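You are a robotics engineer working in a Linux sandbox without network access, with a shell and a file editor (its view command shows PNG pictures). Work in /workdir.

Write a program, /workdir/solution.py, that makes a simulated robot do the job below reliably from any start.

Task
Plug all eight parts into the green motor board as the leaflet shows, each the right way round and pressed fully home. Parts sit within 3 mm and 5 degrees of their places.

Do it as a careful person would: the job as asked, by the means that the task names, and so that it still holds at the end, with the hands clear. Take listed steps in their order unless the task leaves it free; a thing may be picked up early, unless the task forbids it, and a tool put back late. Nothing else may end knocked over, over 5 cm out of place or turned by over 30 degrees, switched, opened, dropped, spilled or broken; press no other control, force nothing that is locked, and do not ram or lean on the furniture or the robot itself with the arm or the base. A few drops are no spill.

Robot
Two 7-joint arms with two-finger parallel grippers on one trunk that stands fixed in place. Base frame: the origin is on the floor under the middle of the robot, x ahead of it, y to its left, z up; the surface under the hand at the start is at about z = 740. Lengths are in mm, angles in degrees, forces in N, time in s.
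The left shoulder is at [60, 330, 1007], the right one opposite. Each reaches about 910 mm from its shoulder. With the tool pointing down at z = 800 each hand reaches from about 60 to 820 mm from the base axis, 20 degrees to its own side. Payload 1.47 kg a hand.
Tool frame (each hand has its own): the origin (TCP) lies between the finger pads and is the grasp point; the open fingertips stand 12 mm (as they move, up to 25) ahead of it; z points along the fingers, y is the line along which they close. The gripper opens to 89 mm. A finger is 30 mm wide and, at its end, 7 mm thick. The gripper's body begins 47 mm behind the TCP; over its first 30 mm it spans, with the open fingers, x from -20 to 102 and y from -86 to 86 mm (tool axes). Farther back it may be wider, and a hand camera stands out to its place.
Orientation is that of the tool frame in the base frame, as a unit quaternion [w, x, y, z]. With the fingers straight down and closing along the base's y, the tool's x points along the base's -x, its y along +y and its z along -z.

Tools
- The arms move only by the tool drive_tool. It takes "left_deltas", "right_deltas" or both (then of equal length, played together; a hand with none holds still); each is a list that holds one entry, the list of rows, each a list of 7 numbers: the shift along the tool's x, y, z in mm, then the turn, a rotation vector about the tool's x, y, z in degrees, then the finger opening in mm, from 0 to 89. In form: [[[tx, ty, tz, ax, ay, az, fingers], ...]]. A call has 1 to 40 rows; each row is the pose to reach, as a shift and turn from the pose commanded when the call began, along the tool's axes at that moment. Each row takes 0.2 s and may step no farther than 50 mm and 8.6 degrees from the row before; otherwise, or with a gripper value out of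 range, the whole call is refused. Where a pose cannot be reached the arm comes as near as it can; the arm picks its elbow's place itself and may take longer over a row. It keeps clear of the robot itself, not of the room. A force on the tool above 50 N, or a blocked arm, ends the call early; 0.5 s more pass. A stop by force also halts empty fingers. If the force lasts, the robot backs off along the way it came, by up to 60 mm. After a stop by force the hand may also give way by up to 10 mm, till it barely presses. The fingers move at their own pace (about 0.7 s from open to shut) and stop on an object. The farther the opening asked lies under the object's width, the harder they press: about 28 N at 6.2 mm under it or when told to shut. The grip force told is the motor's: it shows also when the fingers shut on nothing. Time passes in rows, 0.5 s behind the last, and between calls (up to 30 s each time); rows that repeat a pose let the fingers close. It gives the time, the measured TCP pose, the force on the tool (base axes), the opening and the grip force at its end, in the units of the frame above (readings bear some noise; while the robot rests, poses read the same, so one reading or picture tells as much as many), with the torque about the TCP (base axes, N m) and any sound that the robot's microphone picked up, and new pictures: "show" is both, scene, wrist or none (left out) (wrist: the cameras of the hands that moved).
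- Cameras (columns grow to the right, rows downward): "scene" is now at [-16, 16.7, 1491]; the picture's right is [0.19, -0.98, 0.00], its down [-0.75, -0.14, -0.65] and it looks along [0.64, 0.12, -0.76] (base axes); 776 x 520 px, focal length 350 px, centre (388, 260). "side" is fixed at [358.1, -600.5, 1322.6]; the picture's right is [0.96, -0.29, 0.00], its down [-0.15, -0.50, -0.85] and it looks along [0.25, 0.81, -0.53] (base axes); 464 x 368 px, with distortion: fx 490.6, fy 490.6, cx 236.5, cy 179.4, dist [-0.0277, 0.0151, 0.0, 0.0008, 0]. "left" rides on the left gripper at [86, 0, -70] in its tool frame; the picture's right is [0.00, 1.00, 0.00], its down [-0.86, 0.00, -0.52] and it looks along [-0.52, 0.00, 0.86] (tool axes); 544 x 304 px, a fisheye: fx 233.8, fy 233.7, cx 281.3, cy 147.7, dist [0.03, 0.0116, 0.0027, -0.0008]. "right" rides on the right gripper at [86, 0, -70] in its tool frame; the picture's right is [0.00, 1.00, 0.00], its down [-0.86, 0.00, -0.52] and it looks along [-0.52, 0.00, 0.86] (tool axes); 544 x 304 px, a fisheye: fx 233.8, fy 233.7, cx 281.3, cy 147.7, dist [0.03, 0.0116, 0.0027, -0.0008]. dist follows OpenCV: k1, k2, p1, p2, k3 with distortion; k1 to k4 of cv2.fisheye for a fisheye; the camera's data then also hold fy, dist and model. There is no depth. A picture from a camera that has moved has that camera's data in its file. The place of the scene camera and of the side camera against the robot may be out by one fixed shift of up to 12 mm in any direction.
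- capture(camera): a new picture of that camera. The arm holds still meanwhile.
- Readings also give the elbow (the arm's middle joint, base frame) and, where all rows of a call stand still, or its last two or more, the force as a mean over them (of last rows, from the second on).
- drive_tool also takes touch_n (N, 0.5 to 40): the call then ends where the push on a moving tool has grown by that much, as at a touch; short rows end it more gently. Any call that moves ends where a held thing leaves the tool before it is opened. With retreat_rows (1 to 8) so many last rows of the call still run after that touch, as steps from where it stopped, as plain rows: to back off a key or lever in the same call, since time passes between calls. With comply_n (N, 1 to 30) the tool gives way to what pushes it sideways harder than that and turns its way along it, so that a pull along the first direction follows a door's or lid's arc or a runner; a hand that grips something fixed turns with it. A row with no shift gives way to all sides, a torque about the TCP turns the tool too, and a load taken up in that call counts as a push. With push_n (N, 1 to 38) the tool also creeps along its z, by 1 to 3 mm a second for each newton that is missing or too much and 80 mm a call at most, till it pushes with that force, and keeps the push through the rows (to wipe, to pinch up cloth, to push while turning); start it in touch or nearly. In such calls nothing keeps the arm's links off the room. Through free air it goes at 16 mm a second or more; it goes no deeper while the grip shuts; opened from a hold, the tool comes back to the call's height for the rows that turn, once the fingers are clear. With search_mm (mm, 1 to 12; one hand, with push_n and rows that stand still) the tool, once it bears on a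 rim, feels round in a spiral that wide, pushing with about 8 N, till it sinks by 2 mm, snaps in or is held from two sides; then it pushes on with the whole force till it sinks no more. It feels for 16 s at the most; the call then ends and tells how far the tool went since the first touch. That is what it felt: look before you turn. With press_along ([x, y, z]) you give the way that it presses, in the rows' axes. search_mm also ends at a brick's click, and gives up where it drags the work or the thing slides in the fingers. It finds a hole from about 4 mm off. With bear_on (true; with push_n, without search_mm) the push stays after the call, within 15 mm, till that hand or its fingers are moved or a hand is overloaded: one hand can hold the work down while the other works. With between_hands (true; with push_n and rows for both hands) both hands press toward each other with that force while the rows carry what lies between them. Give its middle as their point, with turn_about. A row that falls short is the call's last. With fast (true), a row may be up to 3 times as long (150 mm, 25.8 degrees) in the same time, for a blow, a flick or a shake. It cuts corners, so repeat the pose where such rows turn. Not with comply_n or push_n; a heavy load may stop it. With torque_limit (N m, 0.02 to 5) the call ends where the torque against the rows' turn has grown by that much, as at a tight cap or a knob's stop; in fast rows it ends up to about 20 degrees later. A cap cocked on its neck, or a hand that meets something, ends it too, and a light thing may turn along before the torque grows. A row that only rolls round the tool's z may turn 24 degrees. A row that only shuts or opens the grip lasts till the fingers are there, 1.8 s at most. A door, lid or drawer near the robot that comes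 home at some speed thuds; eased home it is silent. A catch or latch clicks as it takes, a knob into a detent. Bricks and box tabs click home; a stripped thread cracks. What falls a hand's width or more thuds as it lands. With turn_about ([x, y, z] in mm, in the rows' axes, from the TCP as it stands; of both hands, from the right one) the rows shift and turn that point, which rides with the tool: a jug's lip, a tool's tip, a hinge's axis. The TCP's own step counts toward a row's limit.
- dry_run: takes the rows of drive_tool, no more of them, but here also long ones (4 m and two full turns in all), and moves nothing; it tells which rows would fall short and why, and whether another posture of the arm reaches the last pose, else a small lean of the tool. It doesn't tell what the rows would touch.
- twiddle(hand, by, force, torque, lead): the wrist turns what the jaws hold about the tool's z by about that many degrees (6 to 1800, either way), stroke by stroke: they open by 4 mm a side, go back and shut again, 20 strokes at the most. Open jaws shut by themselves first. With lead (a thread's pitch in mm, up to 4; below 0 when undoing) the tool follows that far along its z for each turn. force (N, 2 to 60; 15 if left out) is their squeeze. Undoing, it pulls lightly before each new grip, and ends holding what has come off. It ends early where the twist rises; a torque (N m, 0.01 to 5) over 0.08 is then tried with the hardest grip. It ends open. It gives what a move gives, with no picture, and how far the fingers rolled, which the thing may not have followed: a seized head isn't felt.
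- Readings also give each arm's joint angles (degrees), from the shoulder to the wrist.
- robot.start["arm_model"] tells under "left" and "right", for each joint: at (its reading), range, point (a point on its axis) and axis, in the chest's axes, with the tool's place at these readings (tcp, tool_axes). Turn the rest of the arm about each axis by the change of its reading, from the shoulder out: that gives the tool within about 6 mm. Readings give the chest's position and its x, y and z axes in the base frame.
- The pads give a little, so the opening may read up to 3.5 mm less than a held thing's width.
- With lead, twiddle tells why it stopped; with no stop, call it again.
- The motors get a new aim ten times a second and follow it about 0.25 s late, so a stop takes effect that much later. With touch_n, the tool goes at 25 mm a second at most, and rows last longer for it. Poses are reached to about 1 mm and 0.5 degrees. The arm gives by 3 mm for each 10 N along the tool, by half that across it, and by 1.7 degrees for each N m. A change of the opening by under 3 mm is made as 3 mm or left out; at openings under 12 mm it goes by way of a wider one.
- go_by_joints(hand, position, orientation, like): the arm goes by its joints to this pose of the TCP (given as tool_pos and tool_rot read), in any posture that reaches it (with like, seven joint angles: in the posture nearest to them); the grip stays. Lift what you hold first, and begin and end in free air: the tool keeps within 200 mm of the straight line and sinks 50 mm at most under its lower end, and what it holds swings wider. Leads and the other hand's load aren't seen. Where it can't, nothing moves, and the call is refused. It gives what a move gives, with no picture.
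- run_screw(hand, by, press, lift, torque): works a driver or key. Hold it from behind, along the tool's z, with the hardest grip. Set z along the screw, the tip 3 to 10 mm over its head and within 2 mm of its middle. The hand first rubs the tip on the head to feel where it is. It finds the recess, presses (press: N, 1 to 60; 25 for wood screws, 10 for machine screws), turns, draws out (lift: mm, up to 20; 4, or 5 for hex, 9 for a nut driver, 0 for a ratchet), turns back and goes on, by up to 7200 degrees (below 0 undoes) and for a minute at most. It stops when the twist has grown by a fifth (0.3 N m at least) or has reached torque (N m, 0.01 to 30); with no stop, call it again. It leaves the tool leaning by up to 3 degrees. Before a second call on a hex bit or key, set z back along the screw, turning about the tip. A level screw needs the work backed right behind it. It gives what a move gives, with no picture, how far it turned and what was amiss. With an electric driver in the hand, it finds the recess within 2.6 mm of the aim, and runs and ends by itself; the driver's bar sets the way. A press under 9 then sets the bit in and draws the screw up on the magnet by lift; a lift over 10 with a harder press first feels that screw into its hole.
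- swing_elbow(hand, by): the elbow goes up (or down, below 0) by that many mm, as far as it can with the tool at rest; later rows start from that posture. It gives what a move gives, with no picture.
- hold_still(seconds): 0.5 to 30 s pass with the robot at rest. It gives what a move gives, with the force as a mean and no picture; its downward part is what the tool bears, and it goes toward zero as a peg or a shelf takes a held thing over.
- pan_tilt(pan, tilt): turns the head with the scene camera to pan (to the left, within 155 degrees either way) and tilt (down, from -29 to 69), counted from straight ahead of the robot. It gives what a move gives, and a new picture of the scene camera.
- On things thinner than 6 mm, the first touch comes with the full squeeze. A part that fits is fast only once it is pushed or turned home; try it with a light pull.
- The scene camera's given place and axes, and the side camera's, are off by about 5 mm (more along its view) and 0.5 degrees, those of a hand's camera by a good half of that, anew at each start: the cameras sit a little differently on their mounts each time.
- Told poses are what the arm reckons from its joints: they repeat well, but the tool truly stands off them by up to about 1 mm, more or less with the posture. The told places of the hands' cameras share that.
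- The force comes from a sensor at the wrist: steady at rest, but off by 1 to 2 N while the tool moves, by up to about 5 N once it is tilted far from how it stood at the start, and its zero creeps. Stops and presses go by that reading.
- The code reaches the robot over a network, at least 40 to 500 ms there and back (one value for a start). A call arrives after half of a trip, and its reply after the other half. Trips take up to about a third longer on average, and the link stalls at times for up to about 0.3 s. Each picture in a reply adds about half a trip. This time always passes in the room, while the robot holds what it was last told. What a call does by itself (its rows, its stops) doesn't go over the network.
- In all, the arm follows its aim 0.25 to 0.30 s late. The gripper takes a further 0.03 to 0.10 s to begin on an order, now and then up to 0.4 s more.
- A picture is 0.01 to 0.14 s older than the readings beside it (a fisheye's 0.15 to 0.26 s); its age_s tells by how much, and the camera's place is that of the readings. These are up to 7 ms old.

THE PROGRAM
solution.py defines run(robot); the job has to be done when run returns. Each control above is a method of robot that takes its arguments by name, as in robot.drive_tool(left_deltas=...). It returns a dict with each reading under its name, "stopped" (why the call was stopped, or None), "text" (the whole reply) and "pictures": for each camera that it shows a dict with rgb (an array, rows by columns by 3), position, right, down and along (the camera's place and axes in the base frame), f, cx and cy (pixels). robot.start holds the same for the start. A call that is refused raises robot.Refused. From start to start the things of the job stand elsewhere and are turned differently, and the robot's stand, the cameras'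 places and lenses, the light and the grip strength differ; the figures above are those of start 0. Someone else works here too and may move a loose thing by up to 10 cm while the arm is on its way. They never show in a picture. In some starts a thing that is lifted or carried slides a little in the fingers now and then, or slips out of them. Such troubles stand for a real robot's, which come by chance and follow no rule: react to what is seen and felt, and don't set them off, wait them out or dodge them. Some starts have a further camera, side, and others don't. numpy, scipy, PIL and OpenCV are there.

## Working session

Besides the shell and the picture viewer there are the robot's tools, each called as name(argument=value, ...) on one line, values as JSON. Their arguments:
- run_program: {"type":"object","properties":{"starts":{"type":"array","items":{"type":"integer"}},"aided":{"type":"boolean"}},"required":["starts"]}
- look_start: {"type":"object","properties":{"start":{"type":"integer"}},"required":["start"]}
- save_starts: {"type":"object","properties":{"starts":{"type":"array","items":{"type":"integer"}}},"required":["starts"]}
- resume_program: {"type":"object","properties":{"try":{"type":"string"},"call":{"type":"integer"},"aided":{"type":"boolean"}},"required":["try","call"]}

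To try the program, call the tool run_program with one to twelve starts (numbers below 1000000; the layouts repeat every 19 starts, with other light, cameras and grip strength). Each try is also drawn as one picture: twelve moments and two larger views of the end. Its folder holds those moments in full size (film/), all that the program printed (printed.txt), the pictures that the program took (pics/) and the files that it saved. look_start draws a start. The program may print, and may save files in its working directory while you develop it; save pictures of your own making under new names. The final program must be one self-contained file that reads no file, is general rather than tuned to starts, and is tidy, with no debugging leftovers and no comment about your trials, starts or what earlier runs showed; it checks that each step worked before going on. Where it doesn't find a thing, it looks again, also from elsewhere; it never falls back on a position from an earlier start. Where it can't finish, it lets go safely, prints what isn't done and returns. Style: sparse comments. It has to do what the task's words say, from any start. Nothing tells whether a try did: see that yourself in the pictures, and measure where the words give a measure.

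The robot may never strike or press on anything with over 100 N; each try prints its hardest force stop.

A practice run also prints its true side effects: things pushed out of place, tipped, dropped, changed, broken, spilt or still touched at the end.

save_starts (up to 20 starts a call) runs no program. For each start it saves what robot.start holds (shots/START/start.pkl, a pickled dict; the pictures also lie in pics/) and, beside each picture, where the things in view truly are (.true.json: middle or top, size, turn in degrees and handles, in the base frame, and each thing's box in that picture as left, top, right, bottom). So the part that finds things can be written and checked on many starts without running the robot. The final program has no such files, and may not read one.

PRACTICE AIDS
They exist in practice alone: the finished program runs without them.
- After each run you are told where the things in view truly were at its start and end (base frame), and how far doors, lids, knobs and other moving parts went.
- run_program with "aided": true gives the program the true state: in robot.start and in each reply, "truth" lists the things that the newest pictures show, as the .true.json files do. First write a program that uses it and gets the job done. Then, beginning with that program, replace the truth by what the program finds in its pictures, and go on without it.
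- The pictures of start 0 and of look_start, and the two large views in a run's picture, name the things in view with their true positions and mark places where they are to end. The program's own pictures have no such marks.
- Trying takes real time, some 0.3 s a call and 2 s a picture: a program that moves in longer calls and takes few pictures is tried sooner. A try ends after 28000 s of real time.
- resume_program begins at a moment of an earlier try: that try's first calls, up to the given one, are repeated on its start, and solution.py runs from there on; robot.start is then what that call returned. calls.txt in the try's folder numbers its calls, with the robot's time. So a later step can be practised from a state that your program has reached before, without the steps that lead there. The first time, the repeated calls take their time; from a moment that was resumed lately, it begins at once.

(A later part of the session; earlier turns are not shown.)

View /workdir/v/sc0.png

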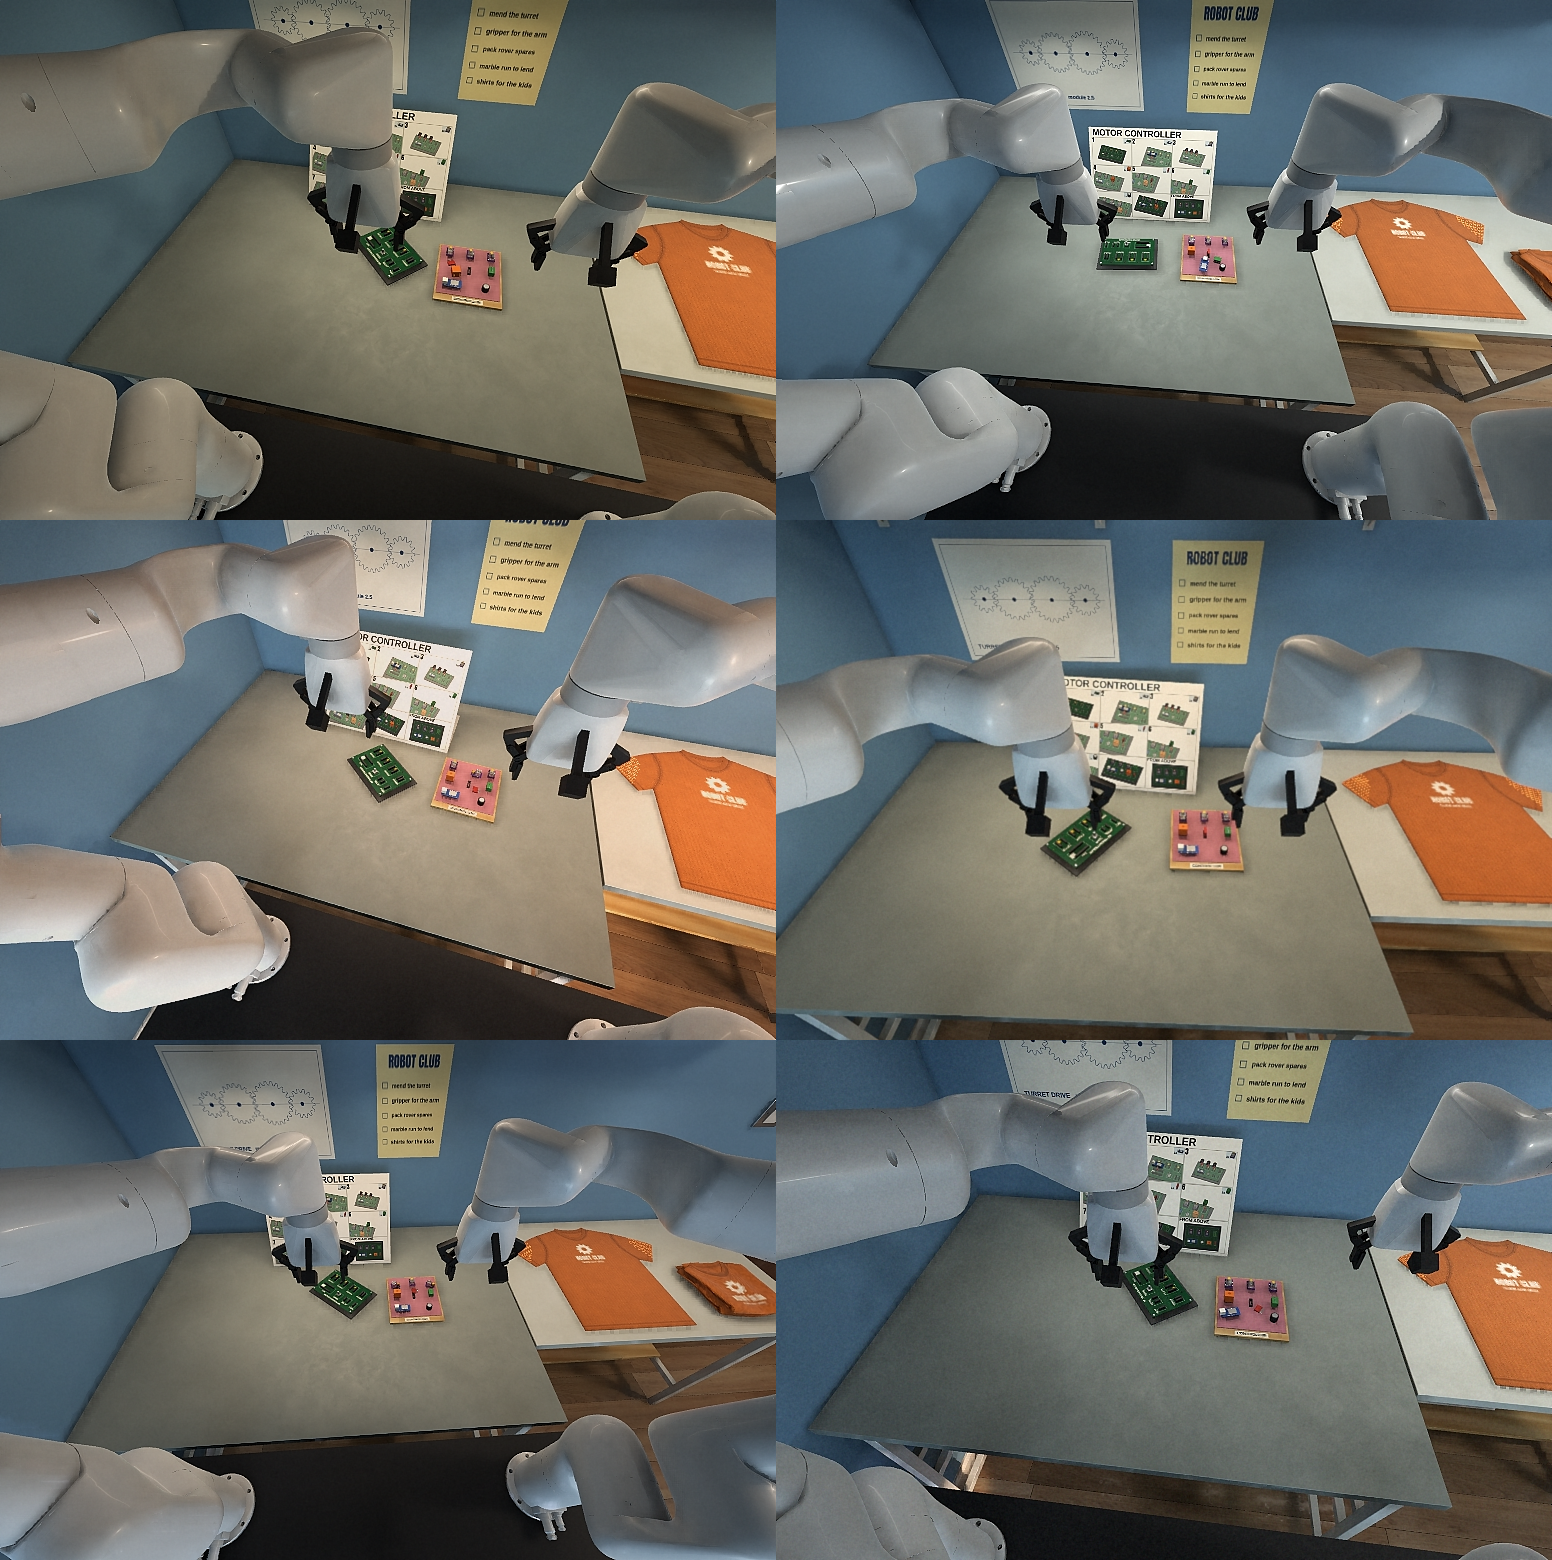

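View /workdir/v/sc2.png

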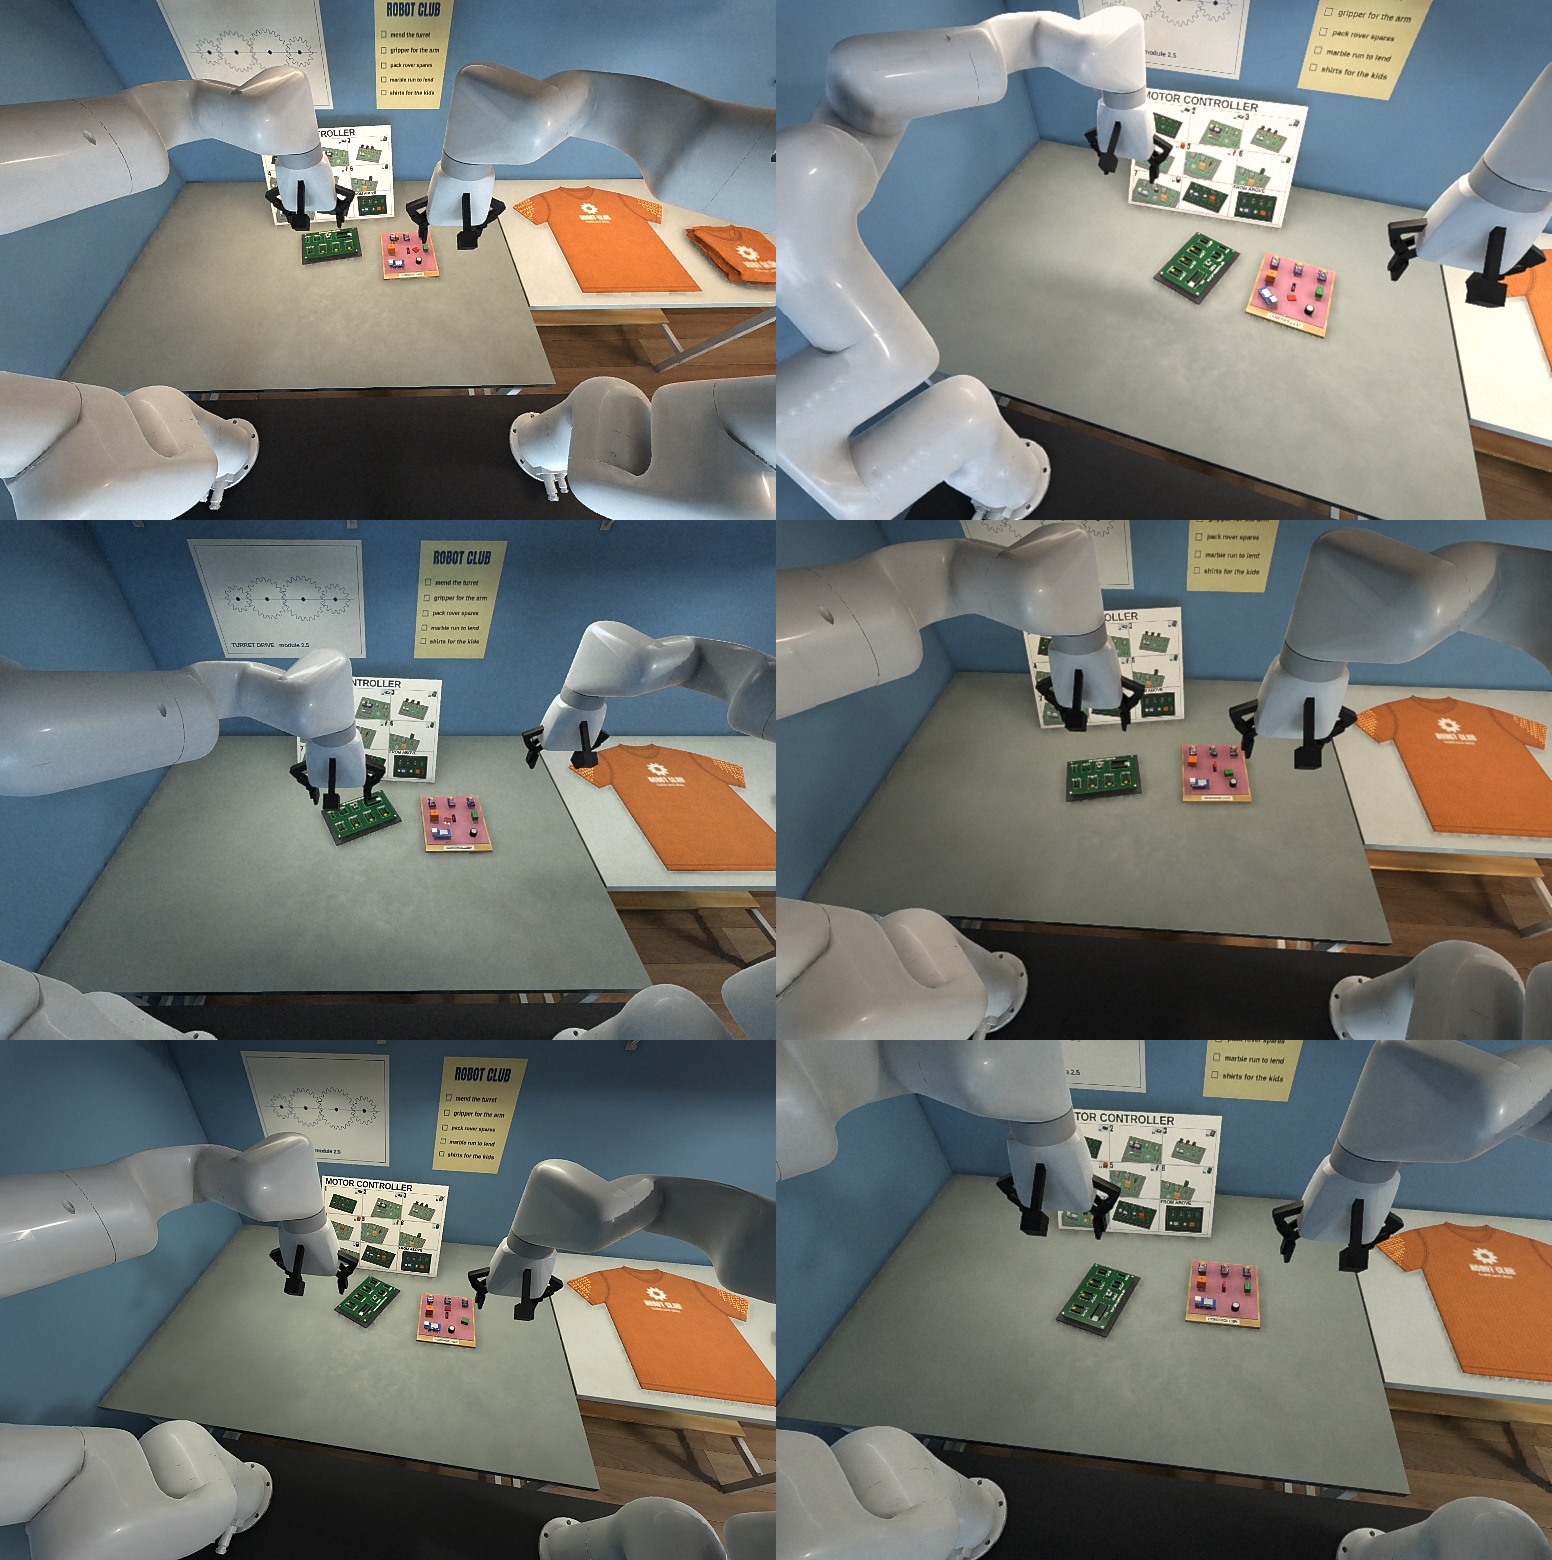

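```bash
cd /workdir; mkdir -p dev; cat > dev/base.py <<'EOF'
import numpy as np, cv2, pickle, os, time
from scipy.spatial.transform import Rotation as Rot

def quat_R(q):
    return Rot.from_quat([q[1], q[2], q[3], q[0]]).as_matrix()

def R_quat(R):
    q = Rot.from_matrix(R).as_quat()
    return [float(q[3]), float(q[0]), float(q[1]), float(q[2])]

def rot(axis, deg):
    a = {'x': [1, 0, 0], 'y': [0, 1, 0], 'z': [0, 0, 1]}[axis] if isinstance(axis, str) else axis
    a = np.asarray(a, float)
    return Rot.from_rotvec(a / np.linalg.norm(a) * np.radians(deg)).as_matrix()

DOWN = np.diag([-1., 1., -1.])
CAM_P = np.array([86., 0, -70])

class Arm:
    def __init__(s, robot, side):
        s.robot, s.side = robot, side
        s.read(robot.start)
        s.cp, s.cR = s.p.copy(), s.R.copy()
        s.g = 89.
    def read(s, r):
        s.p = np.array(r[s.side + '_tool_pos'], float)
        s.R = quat_R(r[s.side + '_tool_rot'])
        s.F = np.array(r[s.side + '_wrist_force'])
        s.w = r[s.side + '_gripper_width']
        s.q = r[s.side + '_joint angles']
        s.last = r
    def rows(s, p, R, g, step=40., turn=8., n=1):
        d = s.cR.T @ (np.asarray(p, float) - s.cp)
        rv = np.degrees(Rot.from_matrix(s.cR.T @ R).as_rotvec())
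        n = max(n, int(np.ceil(np.linalg.norm(d) / step)), int(np.ceil(np.linalg.norm(rv) / turn)))
        return [[*map(float, d * k / n), *map(float, rv * k / n), float(g)] for k in range(1, n + 1)]
    def go(s, p=None, R=None, g=None, step=40., turn=8., n=1, hold=0, **kw):
        p = s.cp if p is None else np.asarray(p, float)
        R = s.cR if R is None else R
        g = s.g if g is None else g
        rows = s.rows(p, R, g, step, turn, n)
        rows += [rows[-1]] * hold
        r = s.robot.drive_tool(**{s.side + '_deltas': [rows]}, **kw)
        s.read(r); s.g = g
        if r['stopped'] or np.linalg.norm(s.p - p) > 4:
            s.cp, s.cR = s.p.copy(), s.R.copy()
        else:
            s.cp, s.cR = p.copy(), R.copy()
        return r
    def look(s, target, R, dist, **kw):
        along = R @ np.array([-0.517, 0, 0.856])
        r = s.go(np.asarray(target) - along * dist - R @ CAM_P, R, **kw)
        return s.robot.capture(camera=s.side)
EOF
cat > dev/e1.py <<'EOF'
def run(robot):
    print(os.getcwd(), os.listdir('.'), os.path.exists('/workdir/dev'))
    T = {}
    for t in robot.start['truth']:
        T.setdefault(t['name'], []).append(t)
    print(robot.start['truth'])
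    L, Rr = Arm(robot, 'left'), Arm(robot, 'right')
    b = np.array(T['motor board'][0]['centre']); m = np.array(T['module board'][0]['centre'])
    Rv = rot('y', 25) @ DOWN
    r = L.look(b, Rv, 230); print(r['text'])
    print(r.keys())
    print(r.get('truth'))
    L.look(b, Rv, 160)
    L.look(b + [0, 0, 0], DOWN, 200)
    L.go([480, 250, 950], DOWN)
    Rr.look(m, Rv, 230)
    Rr.look(m, Rv, 160)
    Rr.look(m, DOWN, 190)
    r = Rr.go([420, -300, 1000], DOWN, show='both'); print(r['text'])
    print(r.get('truth'))
    Rl = rot('y', -25) @ DOWN
    r = L.look([860, 187, 873], Rl, 280); print(r['text'])
    print(r.get('truth'))
EOF
cat dev/base.py dev/e1.py > solution.py
```

```text
(no output)
```

run_program(starts=[13], aided=true)

```text
start 13: the program ran to its end; ended at 23 s after 16 calls; force stops 0; side effects: none; picture: runs/002_start13/film.png
truly, at the start (base frame, mm): motor board middle [603.0, 148.0, 759.0], turned -19.0 degrees; processor module middle [549.0, -25.0, 762.0], turned 41.0 degrees; motor driver middle [653.0, -27.0, 763.0], turned -95.0 degrees; motor driver middle [648.0, -82.0, 763.0], turned -95.0 degrees; motor driver middle [643.0, -137.0, 763.0], turned -95.0 degrees; relay middle [600.0, -23.0, 767.0], turned -95.0 degrees; fuse middle [567.0, -75.0, 754.0], turned 19.0 degrees; terminal plug middle [590.0, -132.0, 762.0], turned -95.0 degrees; speed knob middle [539.0, -115.0, 760.0], turned -95.0 degrees; controller leaflet middle [874.0, 187.0, 873.0], turned -86.0 degrees; module board middle [590.0, -77.0, 749.0], turned -95.0 degrees
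truly, at the end (base frame, mm): motor board middle [603.0, 148.0, 759.0], turned -19.0 degrees; processor module middle [549.0, -25.0, 762.0], turned 41.0 degrees; motor driver middle [653.0, -27.0, 763.0], turned -95.0 degrees; motor driver middle [648.0, -82.0, 763.0], turned -95.0 degrees; motor driver middle [643.0, -137.0, 763.0], turned -95.0 degrees; relay middle [600.0, -23.0, 767.0], turned -95.0 degrees; fuse middle [567.0, -75.0, 754.0], turned 19.0 degrees; terminal plug middle [590.0, -132.0, 762.0], turned -95.0 degrees; speed knob middle [539.0, -115.0, 760.0], turned -95.0 degrees; controller leaflet middle [874.0, 187.0, 873.0], turned -86.0 degrees; module board middle [590.0, -77.0, 749.0], turned -95.0 degrees
e': [20.0, 30.0, 23.0], 'yaw': -95.0, 'tilt': 0, 'foot_top_z': [752.0, 775.0]}, {'name': 'relay', 'centre': [600.0, -23.0, 767.0], 'size': [22.0, 18.0, 30.0], 'yaw': -95.0, 'tilt': 0, 'foot_top_z': [752.0, 782.0]}, {'name': 'fuse', 'centre': [567.0, -75.0, 754.0], 'size': [6.0, 19.0, 20.0], 'yaw': 19.0, 'tilt': 86, 'foot_top_z': [751.0, 758.0]}, {'name': 'terminal plug', 'centre': [590.0, -132.0, 762.0], 'size': [15.0, 22.0, 21.0], 'yaw': -95.0, 'tilt': 0, 'foot_top_z': [752.0, 773.0]}, {'name': 'speed knob', 'centre': [539.0, -115.0, 760.0], 'size': [18.0, 18.0, 17.0], 'yaw': -95.0, 'tilt': 0, 'foot_top_z': [752.0, 769.0]}, {'name': 'module board', 'centre': [590.0, -77.0, 749.0], 'size': [170.0, 190.0, 18.0], 'yaw': -95.0, 'tilt': 0, 'foot_top_z': [740.0, 758.0]}, {'name': 'controller leaflet', 'centre': [874.0, 187.0, 873.0], 'size': [420.0, 193.0, 265.0], 'yaw': -86.0, 'tilt': 0, 'foot_top_z': [740.0, 1005.0]}]
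taken
[{'name': 'motor board', 'centre': [603.0, 148.0, 759.0], 'size': [190.0, 130.0, 37.0], 'yaw': -19.0, 'tilt': 0, 'foot_top_z': [740.0, 777.0]}, {'name': 'processor module', 'centre': [549.0, -25.0, 762.0], 'size': [49.0, 24.0, 21.0], 'yaw': 41.0, 'tilt': 0, 'foot_top_z': [752.0, 773.0]}, {'name': 'motor driver', 'centre': [653.0, -27.0, 763.0], 'size': [20.0, 30.0, 23.0], 'yaw': -95.0, 'tilt': 0, 'foot_top_z': [752.0, 775.0]}, {'name': 'motor driver', 'centre': [648.0, -82.0, 763.0], 'size': [20.0, 30.0, 23.0], 'yaw': -95.0, 'tilt': 0, 'foot_top_z': [752.0, 775.0]}, {'name': 'motor driver', 'centre': [643.0, -137.0, 763.0], 'size': [20.0, 30.0, 23.0], 'yaw': -95.0, 'tilt': 0, 'foot_top_z': [752.0, 775.0]}, {'name': 'relay', 'centre': [600.0, -23.0, 767.0], 'size': [22.0, 18.0, 30.0], 'yaw': -95.0, 'tilt': 0, 'foot_top_z': [752.0, 782.0]}, {'name': 'fuse', 'centre': [567.0, -75.0, 754.0], 'size': [6.0, 19.0, 20.0], 'yaw': 19.0, 'tilt': 86, 'foot_top_z': [751.0, 758.0]}, {'name': 'terminal plug', 'centre': [590.0, -132.0, 762.0], 'size': [15.0, 22.0, 21.0], 'yaw': -95.0, 'tilt': 0, 'foot_top_z': [752.0, 773.0]}, {'name': 'speed knob', 'centre': [539.0, -115.0, 760.0], 'size': [18.0, 18.0, 17.0], 'yaw': -95.0, 'tilt': 0, 'foot_top_z': [752.0, 769.0]}, {'name': 'controller leaflet', 'centre': [874.0, 187.0, 873.0], 'size': [420.0, 193.0, 265.0], 'yaw': -86.0, 'tilt': 0, 'foot_top_z': [740.0, 1005.0]}, {'name': 'module board', 'centre': [590.0, -77.0, 749.0], 'size': [170.0, 190.0, 18.0], 'yaw': -95.0, 'tilt': 0, 'foot_top_z': [740.0, 758.0]}]
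```

```bash
cd /workdir; ls -R runs/002_start13 | head -60; cut -c1-400 runs/002_start13/printed.txt; cat runs/002_start13/calls.txt | cut -c1-200
```

```text
runs/002_start13:
calls.txt
film
film.png
pics
printed.txt
solution.py

runs/002_start13/film:
00_0s.png
01_0s.png
02_7s.png
03_7s.png
04_7s.png
05_12s.png
06_12s.png
07_20s.png
08_20s.png
09_20s.png
10_23s.png
11_23s.png

runs/002_start13/pics:
000_left.json
000_left.png
000_right.json
000_right.png
000_scene.json
000_scene.png
000_side.json
000_side.png
002_left.json
002_left.png
004_left.json
004_left.png
007_left.json
007_left.png
011_right.json
011_right.png
013_right.json
013_right.png
015_right.json
015_right.png
016_right.json
016_right.png
016_scene.json
016_scene.png
018_left.json
018_left.png
/workdir/runs/002_start13 ['.link', 'solution.py', 'printed.txt', 'pics'] True
[{'name': 'motor board', 'centre': [603.0, 148.0, 759.0], 'size': [190.0, 130.0, 37.0], 'yaw': -19.0, 'tilt': 0, 'foot_top_z': [740.0, 777.0]}, {'name': 'processor module', 'centre': [549.0, -25.0, 762.0], 'size': [49.0, 24.0, 21.0], 'yaw': 41.0, 'tilt': 0, 'foot_top_z': [752.0, 773.0]}, {'name': 'motor driver', 'centre': [653.0, -27.0, 763.0], 'size': [20.0, 30.0, 23.0], 'yaw': -95.0, 'tilt': 0, 
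taken
dict_keys(['stopped', 'text', 'taken', 'truth', 'pictures'])
[{'name': 'motor board', 'centre': [603.0, 148.0, 759.0], 'size': [190.0, 130.0, 37.0], 'yaw': -19.0, 'tilt': 0, 'foot_top_z': [740.0, 777.0]}, {'name': 'processor module', 'centre': [549.0, -25.0, 762.0], 'size': [49.0, 24.0, 21.0], 'yaw': 41.0, 'tilt': 0, 'foot_top_z': [752.0, 773.0]}, {'name': 'motor driver', 'centre': [653.0, -27.0, 763.0], 'size': [20.0, 30.0, 23.0], 'yaw': -95.0, 'tilt': 0, 
clock: 19.7
left_tool_pos: [480.4, 250.1, 950.4]
left_tool_rot: [0.001, 0.0, 1.0, -0.001]
left_wrist_force: [0.1, 0.0, 0.1]
left_moment: [0.0, 0.01, 0.0]
left_gripper_width: 88.9
left_grasp_force: 0.0
left_joint angles: [104.4, -53.7, -73.2, 123.1, -51.0, 82.5, -129.6]
left_elbow: [164.9, 537.9, 1192.9]
right_tool_pos: [420.3, -299.1, 1000.1]
right_tool_rot: [0.0, 0.001, 1.0, 0.0]
right_wrist_force: [0.2, -0.1, 0.0]
right_moment: [0.01, 0.03, 0.0]
right_gripper_width: 88.9
right_grasp_force: 0.0
right_joint angles: [56.1, -31.6, -42.6, 132.4, -21.7, 73.2, -155.3]
right_elbow: [21.7, -450.1, 1277.2]
right joints allow a turn about the tool's z of: [360.0, -60.0]
chest position: [-0.1, 0.0, 1007.0]
chest axes: [[1.0, -0.0001, 0.0], [0.0001, 1.0, 0.0], [0.0, 0.0, 1.0]]
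head pan, tilt: [17.3, 49.0]
[{'name': 'motor board', 'centre': [603.0, 148.0, 759.0], 'size': [190.0, 130.0, 37.0], 'yaw': -19.0, 'tilt': 0, 'foot_top_z': [740.0, 777.0]}, {'name': 'processor module', 'centre': [549.0, -25.0, 762.0], 'size': [49.0, 24.0, 21.0], 'yaw': 41.0, 'tilt': 0, 'foot_top_z': [752.0, 773.0]}, {'name': 'motor driver', 'centre': [653.0, -27.0, 763.0], 'size': [20.0, 30.0, 23.0], 'yaw': -95.0, 'tilt': 0, 
taken
[{'name': 'motor board', 'centre': [603.0, 148.0, 759.0], 'size': [190.0, 130.0, 37.0], 'yaw': -19.0, 'tilt': 0, 'foot_top_z': [740.0, 777.0]}, {'name': 'processor module', 'centre': [549.0, -25.0, 762.0], 'size': [49.0, 24.0, 21.0], 'yaw': 41.0, 'tilt': 0, 'foot_top_z': [752.0, 773.0]}, {'name': 'motor driver', 'centre': [653.0, -27.0, 763.0], 'size': [20.0, 30.0, 23.0], 'yaw': -95.0, 'tilt': 0, 
1 2.5 s drive_tool
2 2.7 s capture
3 4.7 s drive_tool
4 5.0 s capture
5 6.6 s drive_tool
6 6.8 s capture
7 8.6 s drive_tool
8 11.8 s drive_tool
9 12.1 s capture
10 13.4 s drive_tool
11 13.7 s capture
12 16.1 s drive_tool
13 16.4 s capture
14 19.7 s drive_tool
15 22.1 s drive_tool
16 22.4 s capture
```

```bash
cd /workdir; cat > dev/mont.py <<'EOF'
import cv2,sys,numpy as np
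def mont(out,files,cols=2,scale=1.5,crop=None):
    ims=[]
    for f in files:
        im=cv2.imread(f) if isinstance(f,str) else f
        if crop: im=im[crop[1]:crop[3],crop[0]:crop[2]]
        im=cv2.resize(im,None,fx=scale,fy=scale,interpolation=cv2.INTER_CUBIC)
        if isinstance(f,str): cv2.putText(im,f.split('/')[-1][:-4],(3,14),0,0.5,(0,255,255),1)
        ims.append(im)
    h=max(i.shape[0] for i in ims);w=max(i.shape[1] for i in ims)
    rows=(len(ims)+cols-1)//cols
    M=np.zeros((rows*h,cols*w,3),np.uint8)
    for k,i in enumerate(ims):
        if i.ndim==2: i=np.dstack([i]*3)
        M[k//cols*h:k//cols*h+i.shape[0],k%cols*w:k%cols*w+i.shape[1]]=i
    cv2.imwrite(out,M)
if __name__=='__main__':
    a=sys.argv
    crop=None
    if ',' in a[4]: crop=list(map(int,a[4].split(','))); a.pop(4)
    mont(a[1],a[4:],int(a[2]),float(a[3]),crop)
EOF
P=runs/002_start13/pics; python3 dev/mont.py v/a.png 1 3 $P/018_left.png;  python3 dev/mont.py v/b.png 1 2.5 $P/004_left.png $P/013_right.png
```

```text
(no output)
```

View /workdir/v/a.png

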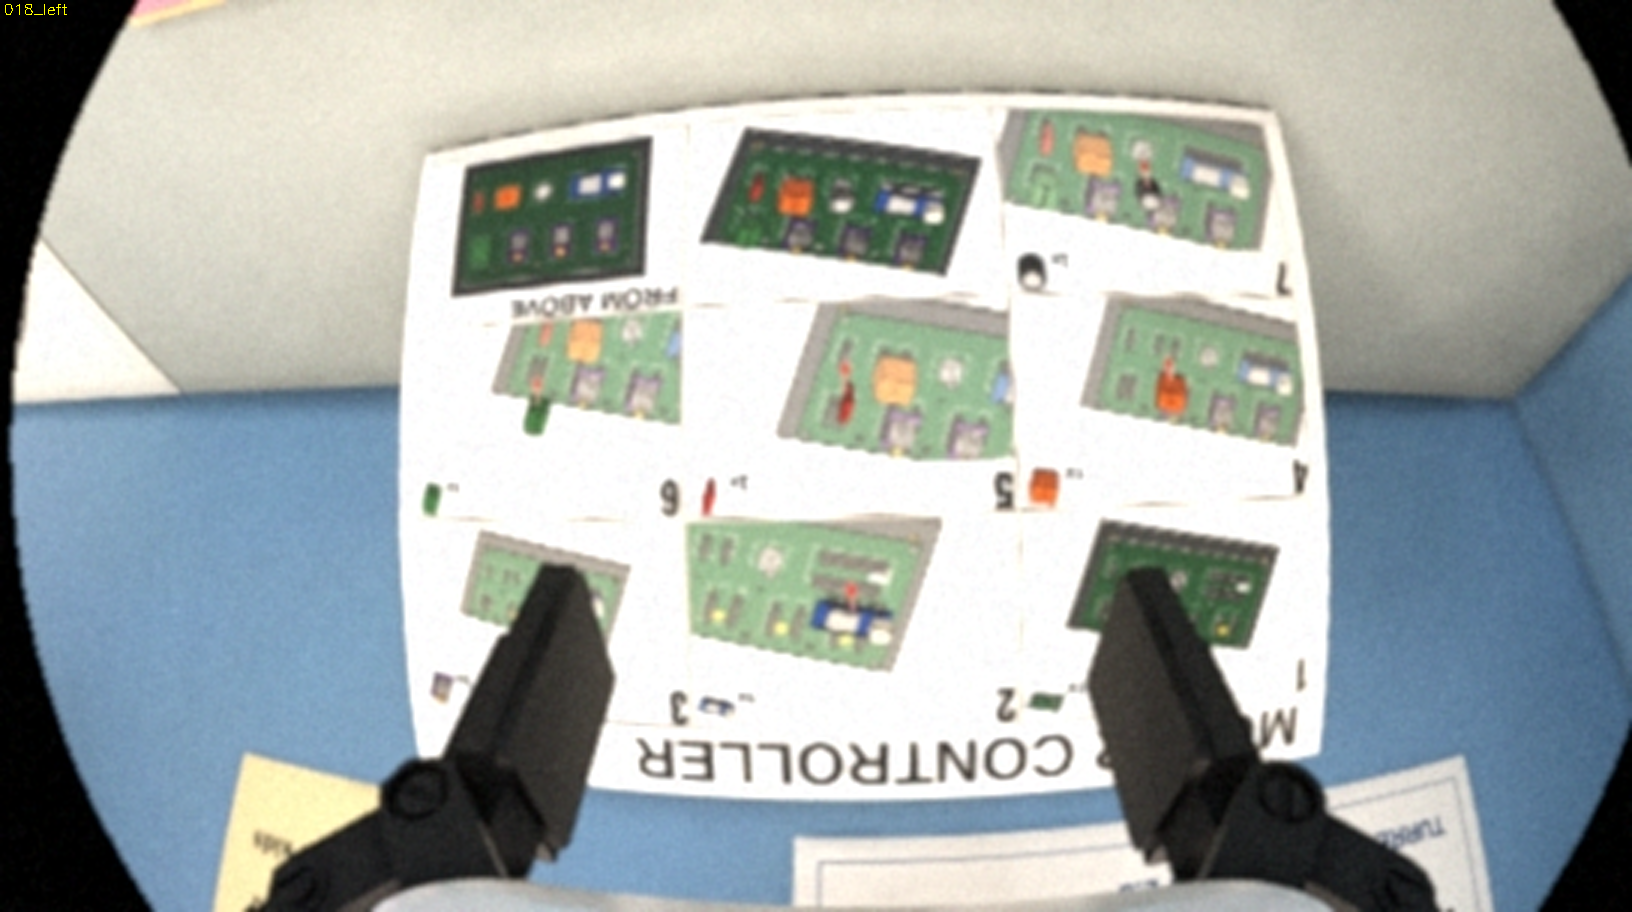

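View /workdir/v/b.png

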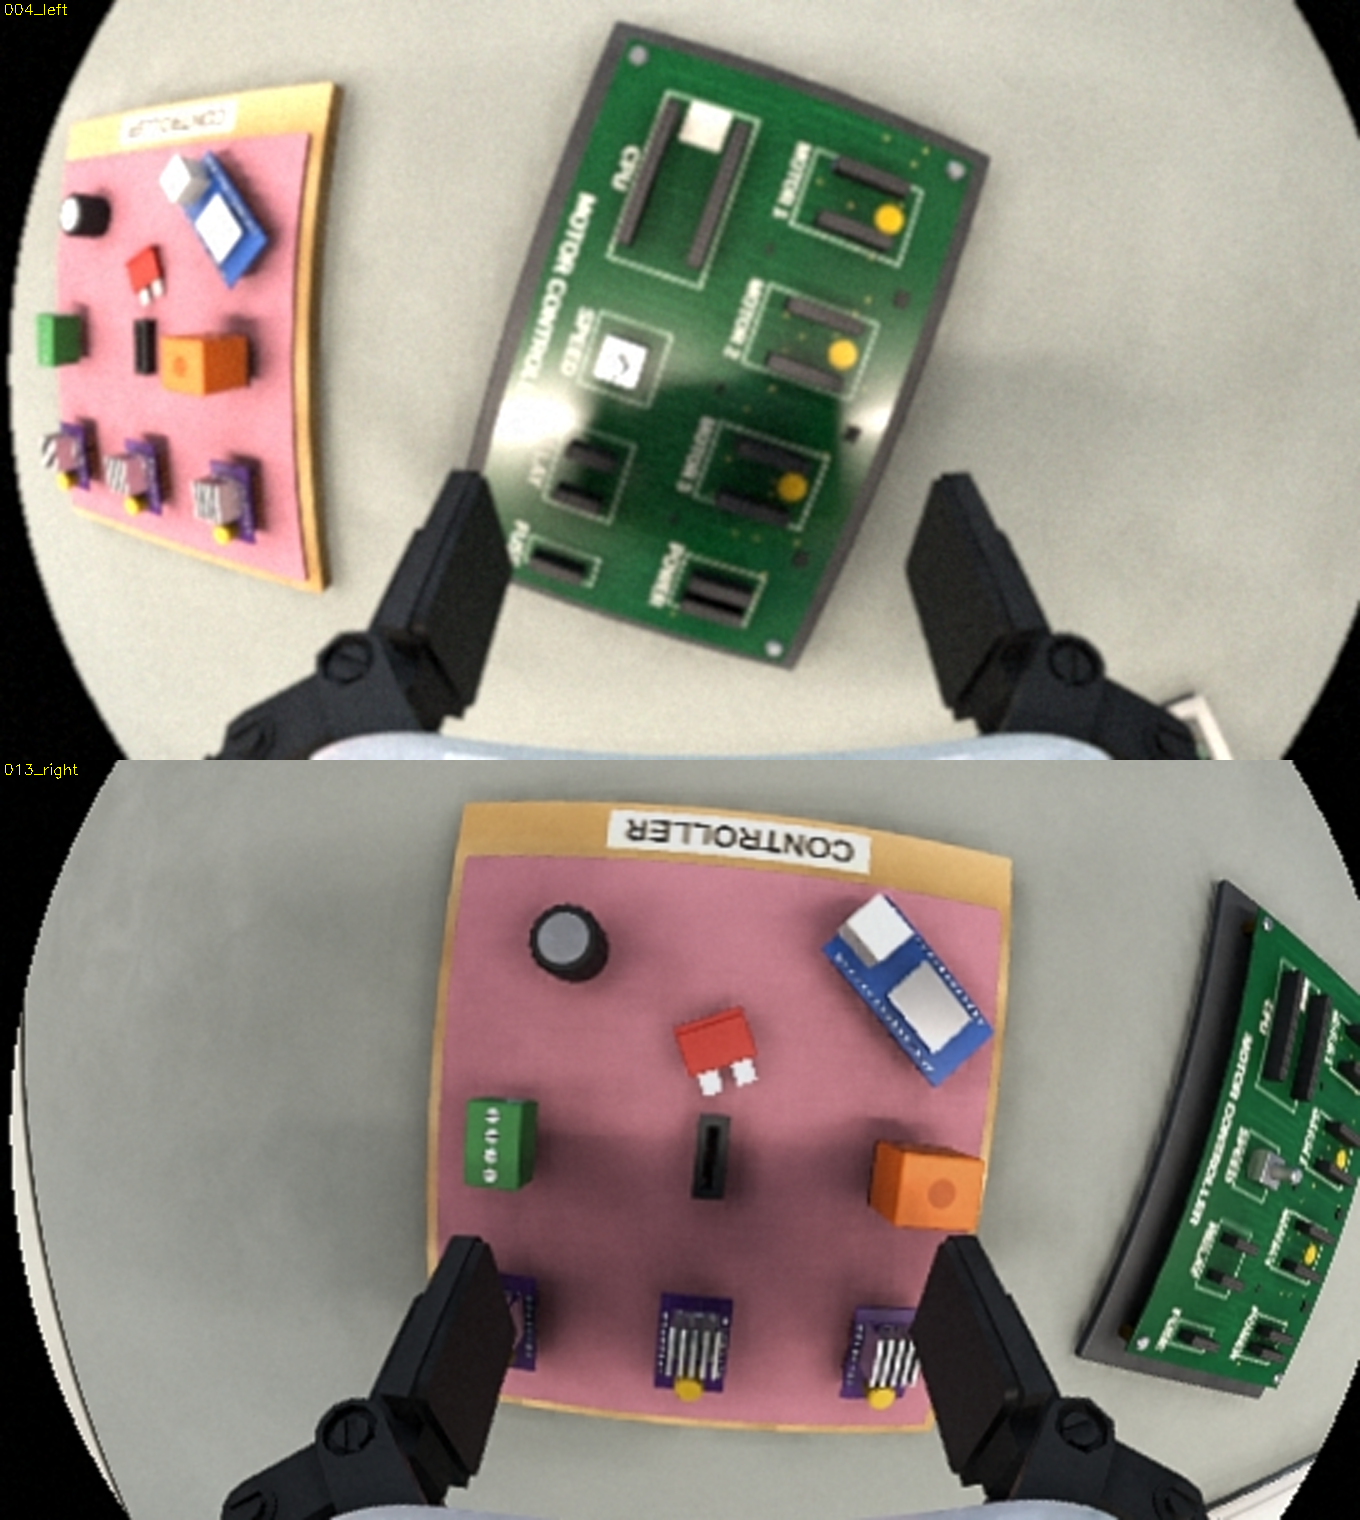

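```bash
cd /workdir; cat > dev/e2.py <<'EOF'
def run(robot):
    L, Rr = Arm(robot, 'left'), Arm(robot, 'right')
    L.go([400, 450, 1050], DOWN)
    Rr.go([500, -100, 1000], DOWN @ rot('z', 90))
    Rr.go([550, 0, 1000], DOWN @ rot('z', 179))
    Z = rot('z', 4)
    R = Z @ rot('y', -70) @ DOWN @ rot('z', 180)
    Rr.go([640, 100, 950], R)
    o = np.array([778., 180, 740]); u = Z @ np.array([0, -1., 0]); v = Z @ np.array([0.45, 0, 0.89])
    for vv in (225, 135, 50):
        for uu in (-135, 0, 135):
            t = o + u * uu + v * vv
            if vv < 100: R = Z @ rot('y', -55) @ DOWN @ rot('z', 180)
            p = t - R @ np.array([35, 0, 38.])
            r = Rr.go(p, R, show='wrist')
            print(uu, vv, r['stopped'], np.round(Rr.p - p, 1))
EOF
cat dev/base.py dev/e2.py > solution.py
```

```text
(no output)
```

run_program(starts=[13])

```text
start 13: the program ran to its end; ended at 26 s after 13 calls; force stops 0; side effects: none; picture: runs/003_start13/film.png
truly, at the start (base frame, mm): motor board middle [603.0, 148.0, 759.0], turned -19.0 degrees; processor module middle [549.0, -25.0, 762.0], turned 41.0 degrees; motor driver middle [653.0, -27.0, 763.0], turned -95.0 degrees; motor driver middle [648.0, -82.0, 763.0], turned -95.0 degrees; motor driver middle [643.0, -137.0, 763.0], turned -95.0 degrees; relay middle [600.0, -23.0, 767.0], turned -95.0 degrees; fuse middle [567.0, -75.0, 754.0], turned 19.0 degrees; terminal plug middle [590.0, -132.0, 762.0], turned -95.0 degrees; speed knob middle [539.0, -115.0, 760.0], turned -95.0 degrees; controller leaflet middle [874.0, 187.0, 873.0], turned -86.0 degrees; module board middle [590.0, -77.0, 749.0], turned -95.0 degrees
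truly, at the end (base frame, mm): motor board middle [603.0, 148.0, 759.0], turned -19.0 degrees; processor module middle [549.0, -25.0, 762.0], turned 41.0 degrees; motor driver middle [653.0, -27.0, 763.0], turned -95.0 degrees; motor driver middle [648.0, -82.0, 763.0], turned -95.0 degrees; motor driver middle [643.0, -137.0, 763.0], turned -95.0 degrees; relay middle [600.0, -23.0, 767.0], turned -95.0 degrees; fuse middle [567.0, -75.0, 754.0], turned 19.0 degrees; terminal plug middle [590.0, -132.0, 762.0], turned -95.0 degrees; speed knob middle [539.0, -115.0, 760.0], turned -95.0 degrees; controller leaflet middle [874.0, 187.0, 873.0], turned -86.0 degrees; module board middle [590.0, -77.0, 749.0], turned -95.0 degrees
-135 225 None [-77.  -93.   11.9]
0 225 None [-84.3  39.6  10.9]
135 225 None [-1.1 -0.4  0.5]
-135 135 None [  37.1 -178.4   53.3]
0 135 None [ 22.1 -37.6  43.7]
135 135 None [-0.6  0.1  0.4]
-135 50 None [  30.6 -137.9   33. ]
0 50 None [-0.5  0.5 -0.3]
135 50 None [-0.3 -0.  -0.2]
```

```bash
cd /workdir; P=runs/003_start13/pics; ls $P; python3 dev/mont.py v/a.png 3 1.1 $(ls $P/0*_right.png | tail -n +2)
```

```text
000_left.json
000_left.png
000_right.json
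000_right.png
000_scene.json
000_scene.png
000_side.json
000_side.png
007_right.json
007_right.png
008_right.json
008_right.png
009_right.json
009_right.png
011_right.json
011_right.png
012_right.json
012_right.png
013_right.json
013_right.png
014_right.json
014_right.png
016_right.json
016_right.png
017_right.json
017_right.png
```

View /workdir/v/a.png

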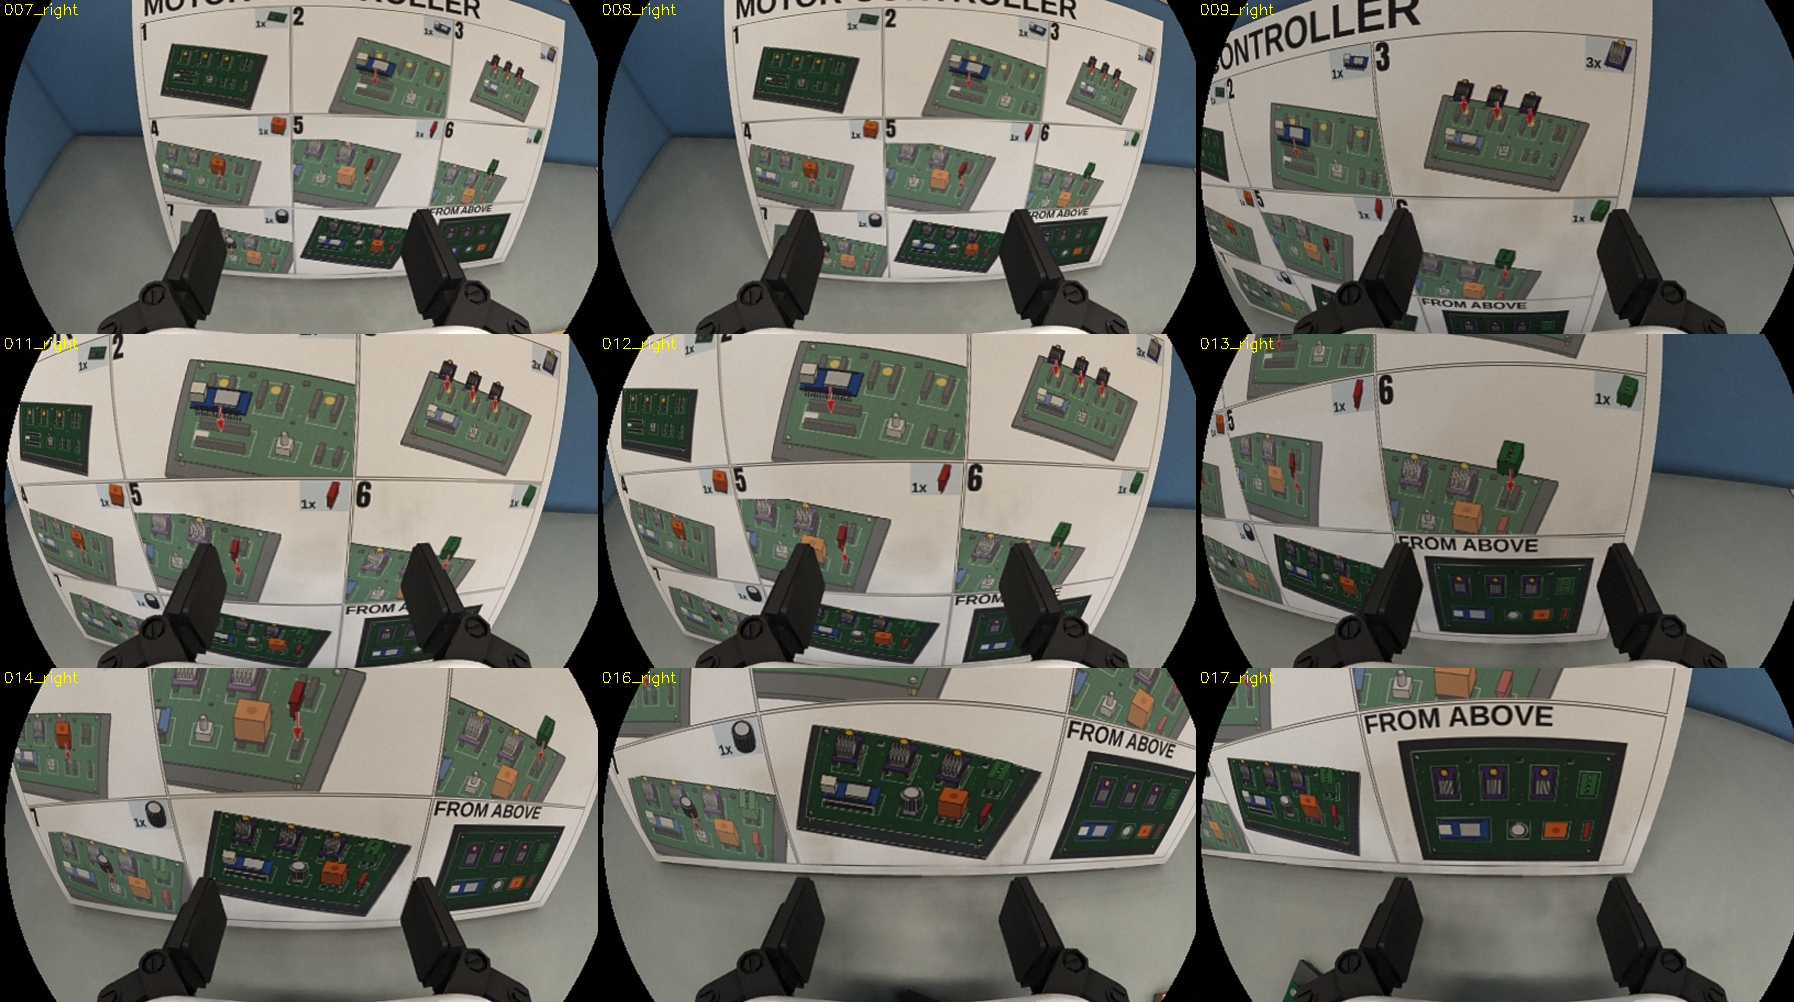

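```bash
cd /workdir; P=runs/003_start13/pics; python3 - <<'EOF'
import cv2,numpy as np,sys
sys.path.insert(0,'dev')
from mont import mont
P='runs/003_start13/pics/'
g=lambda im:(255*(im/255.)**0.6).astype(np.uint8)
mont('v/a.png',[g(cv2.imread(P+'016_right.png')[40:180,170:410]),g(cv2.imread(P+'017_right.png')[50:185,170:410])],1,5)
EOF
```

```text
(no output)
```

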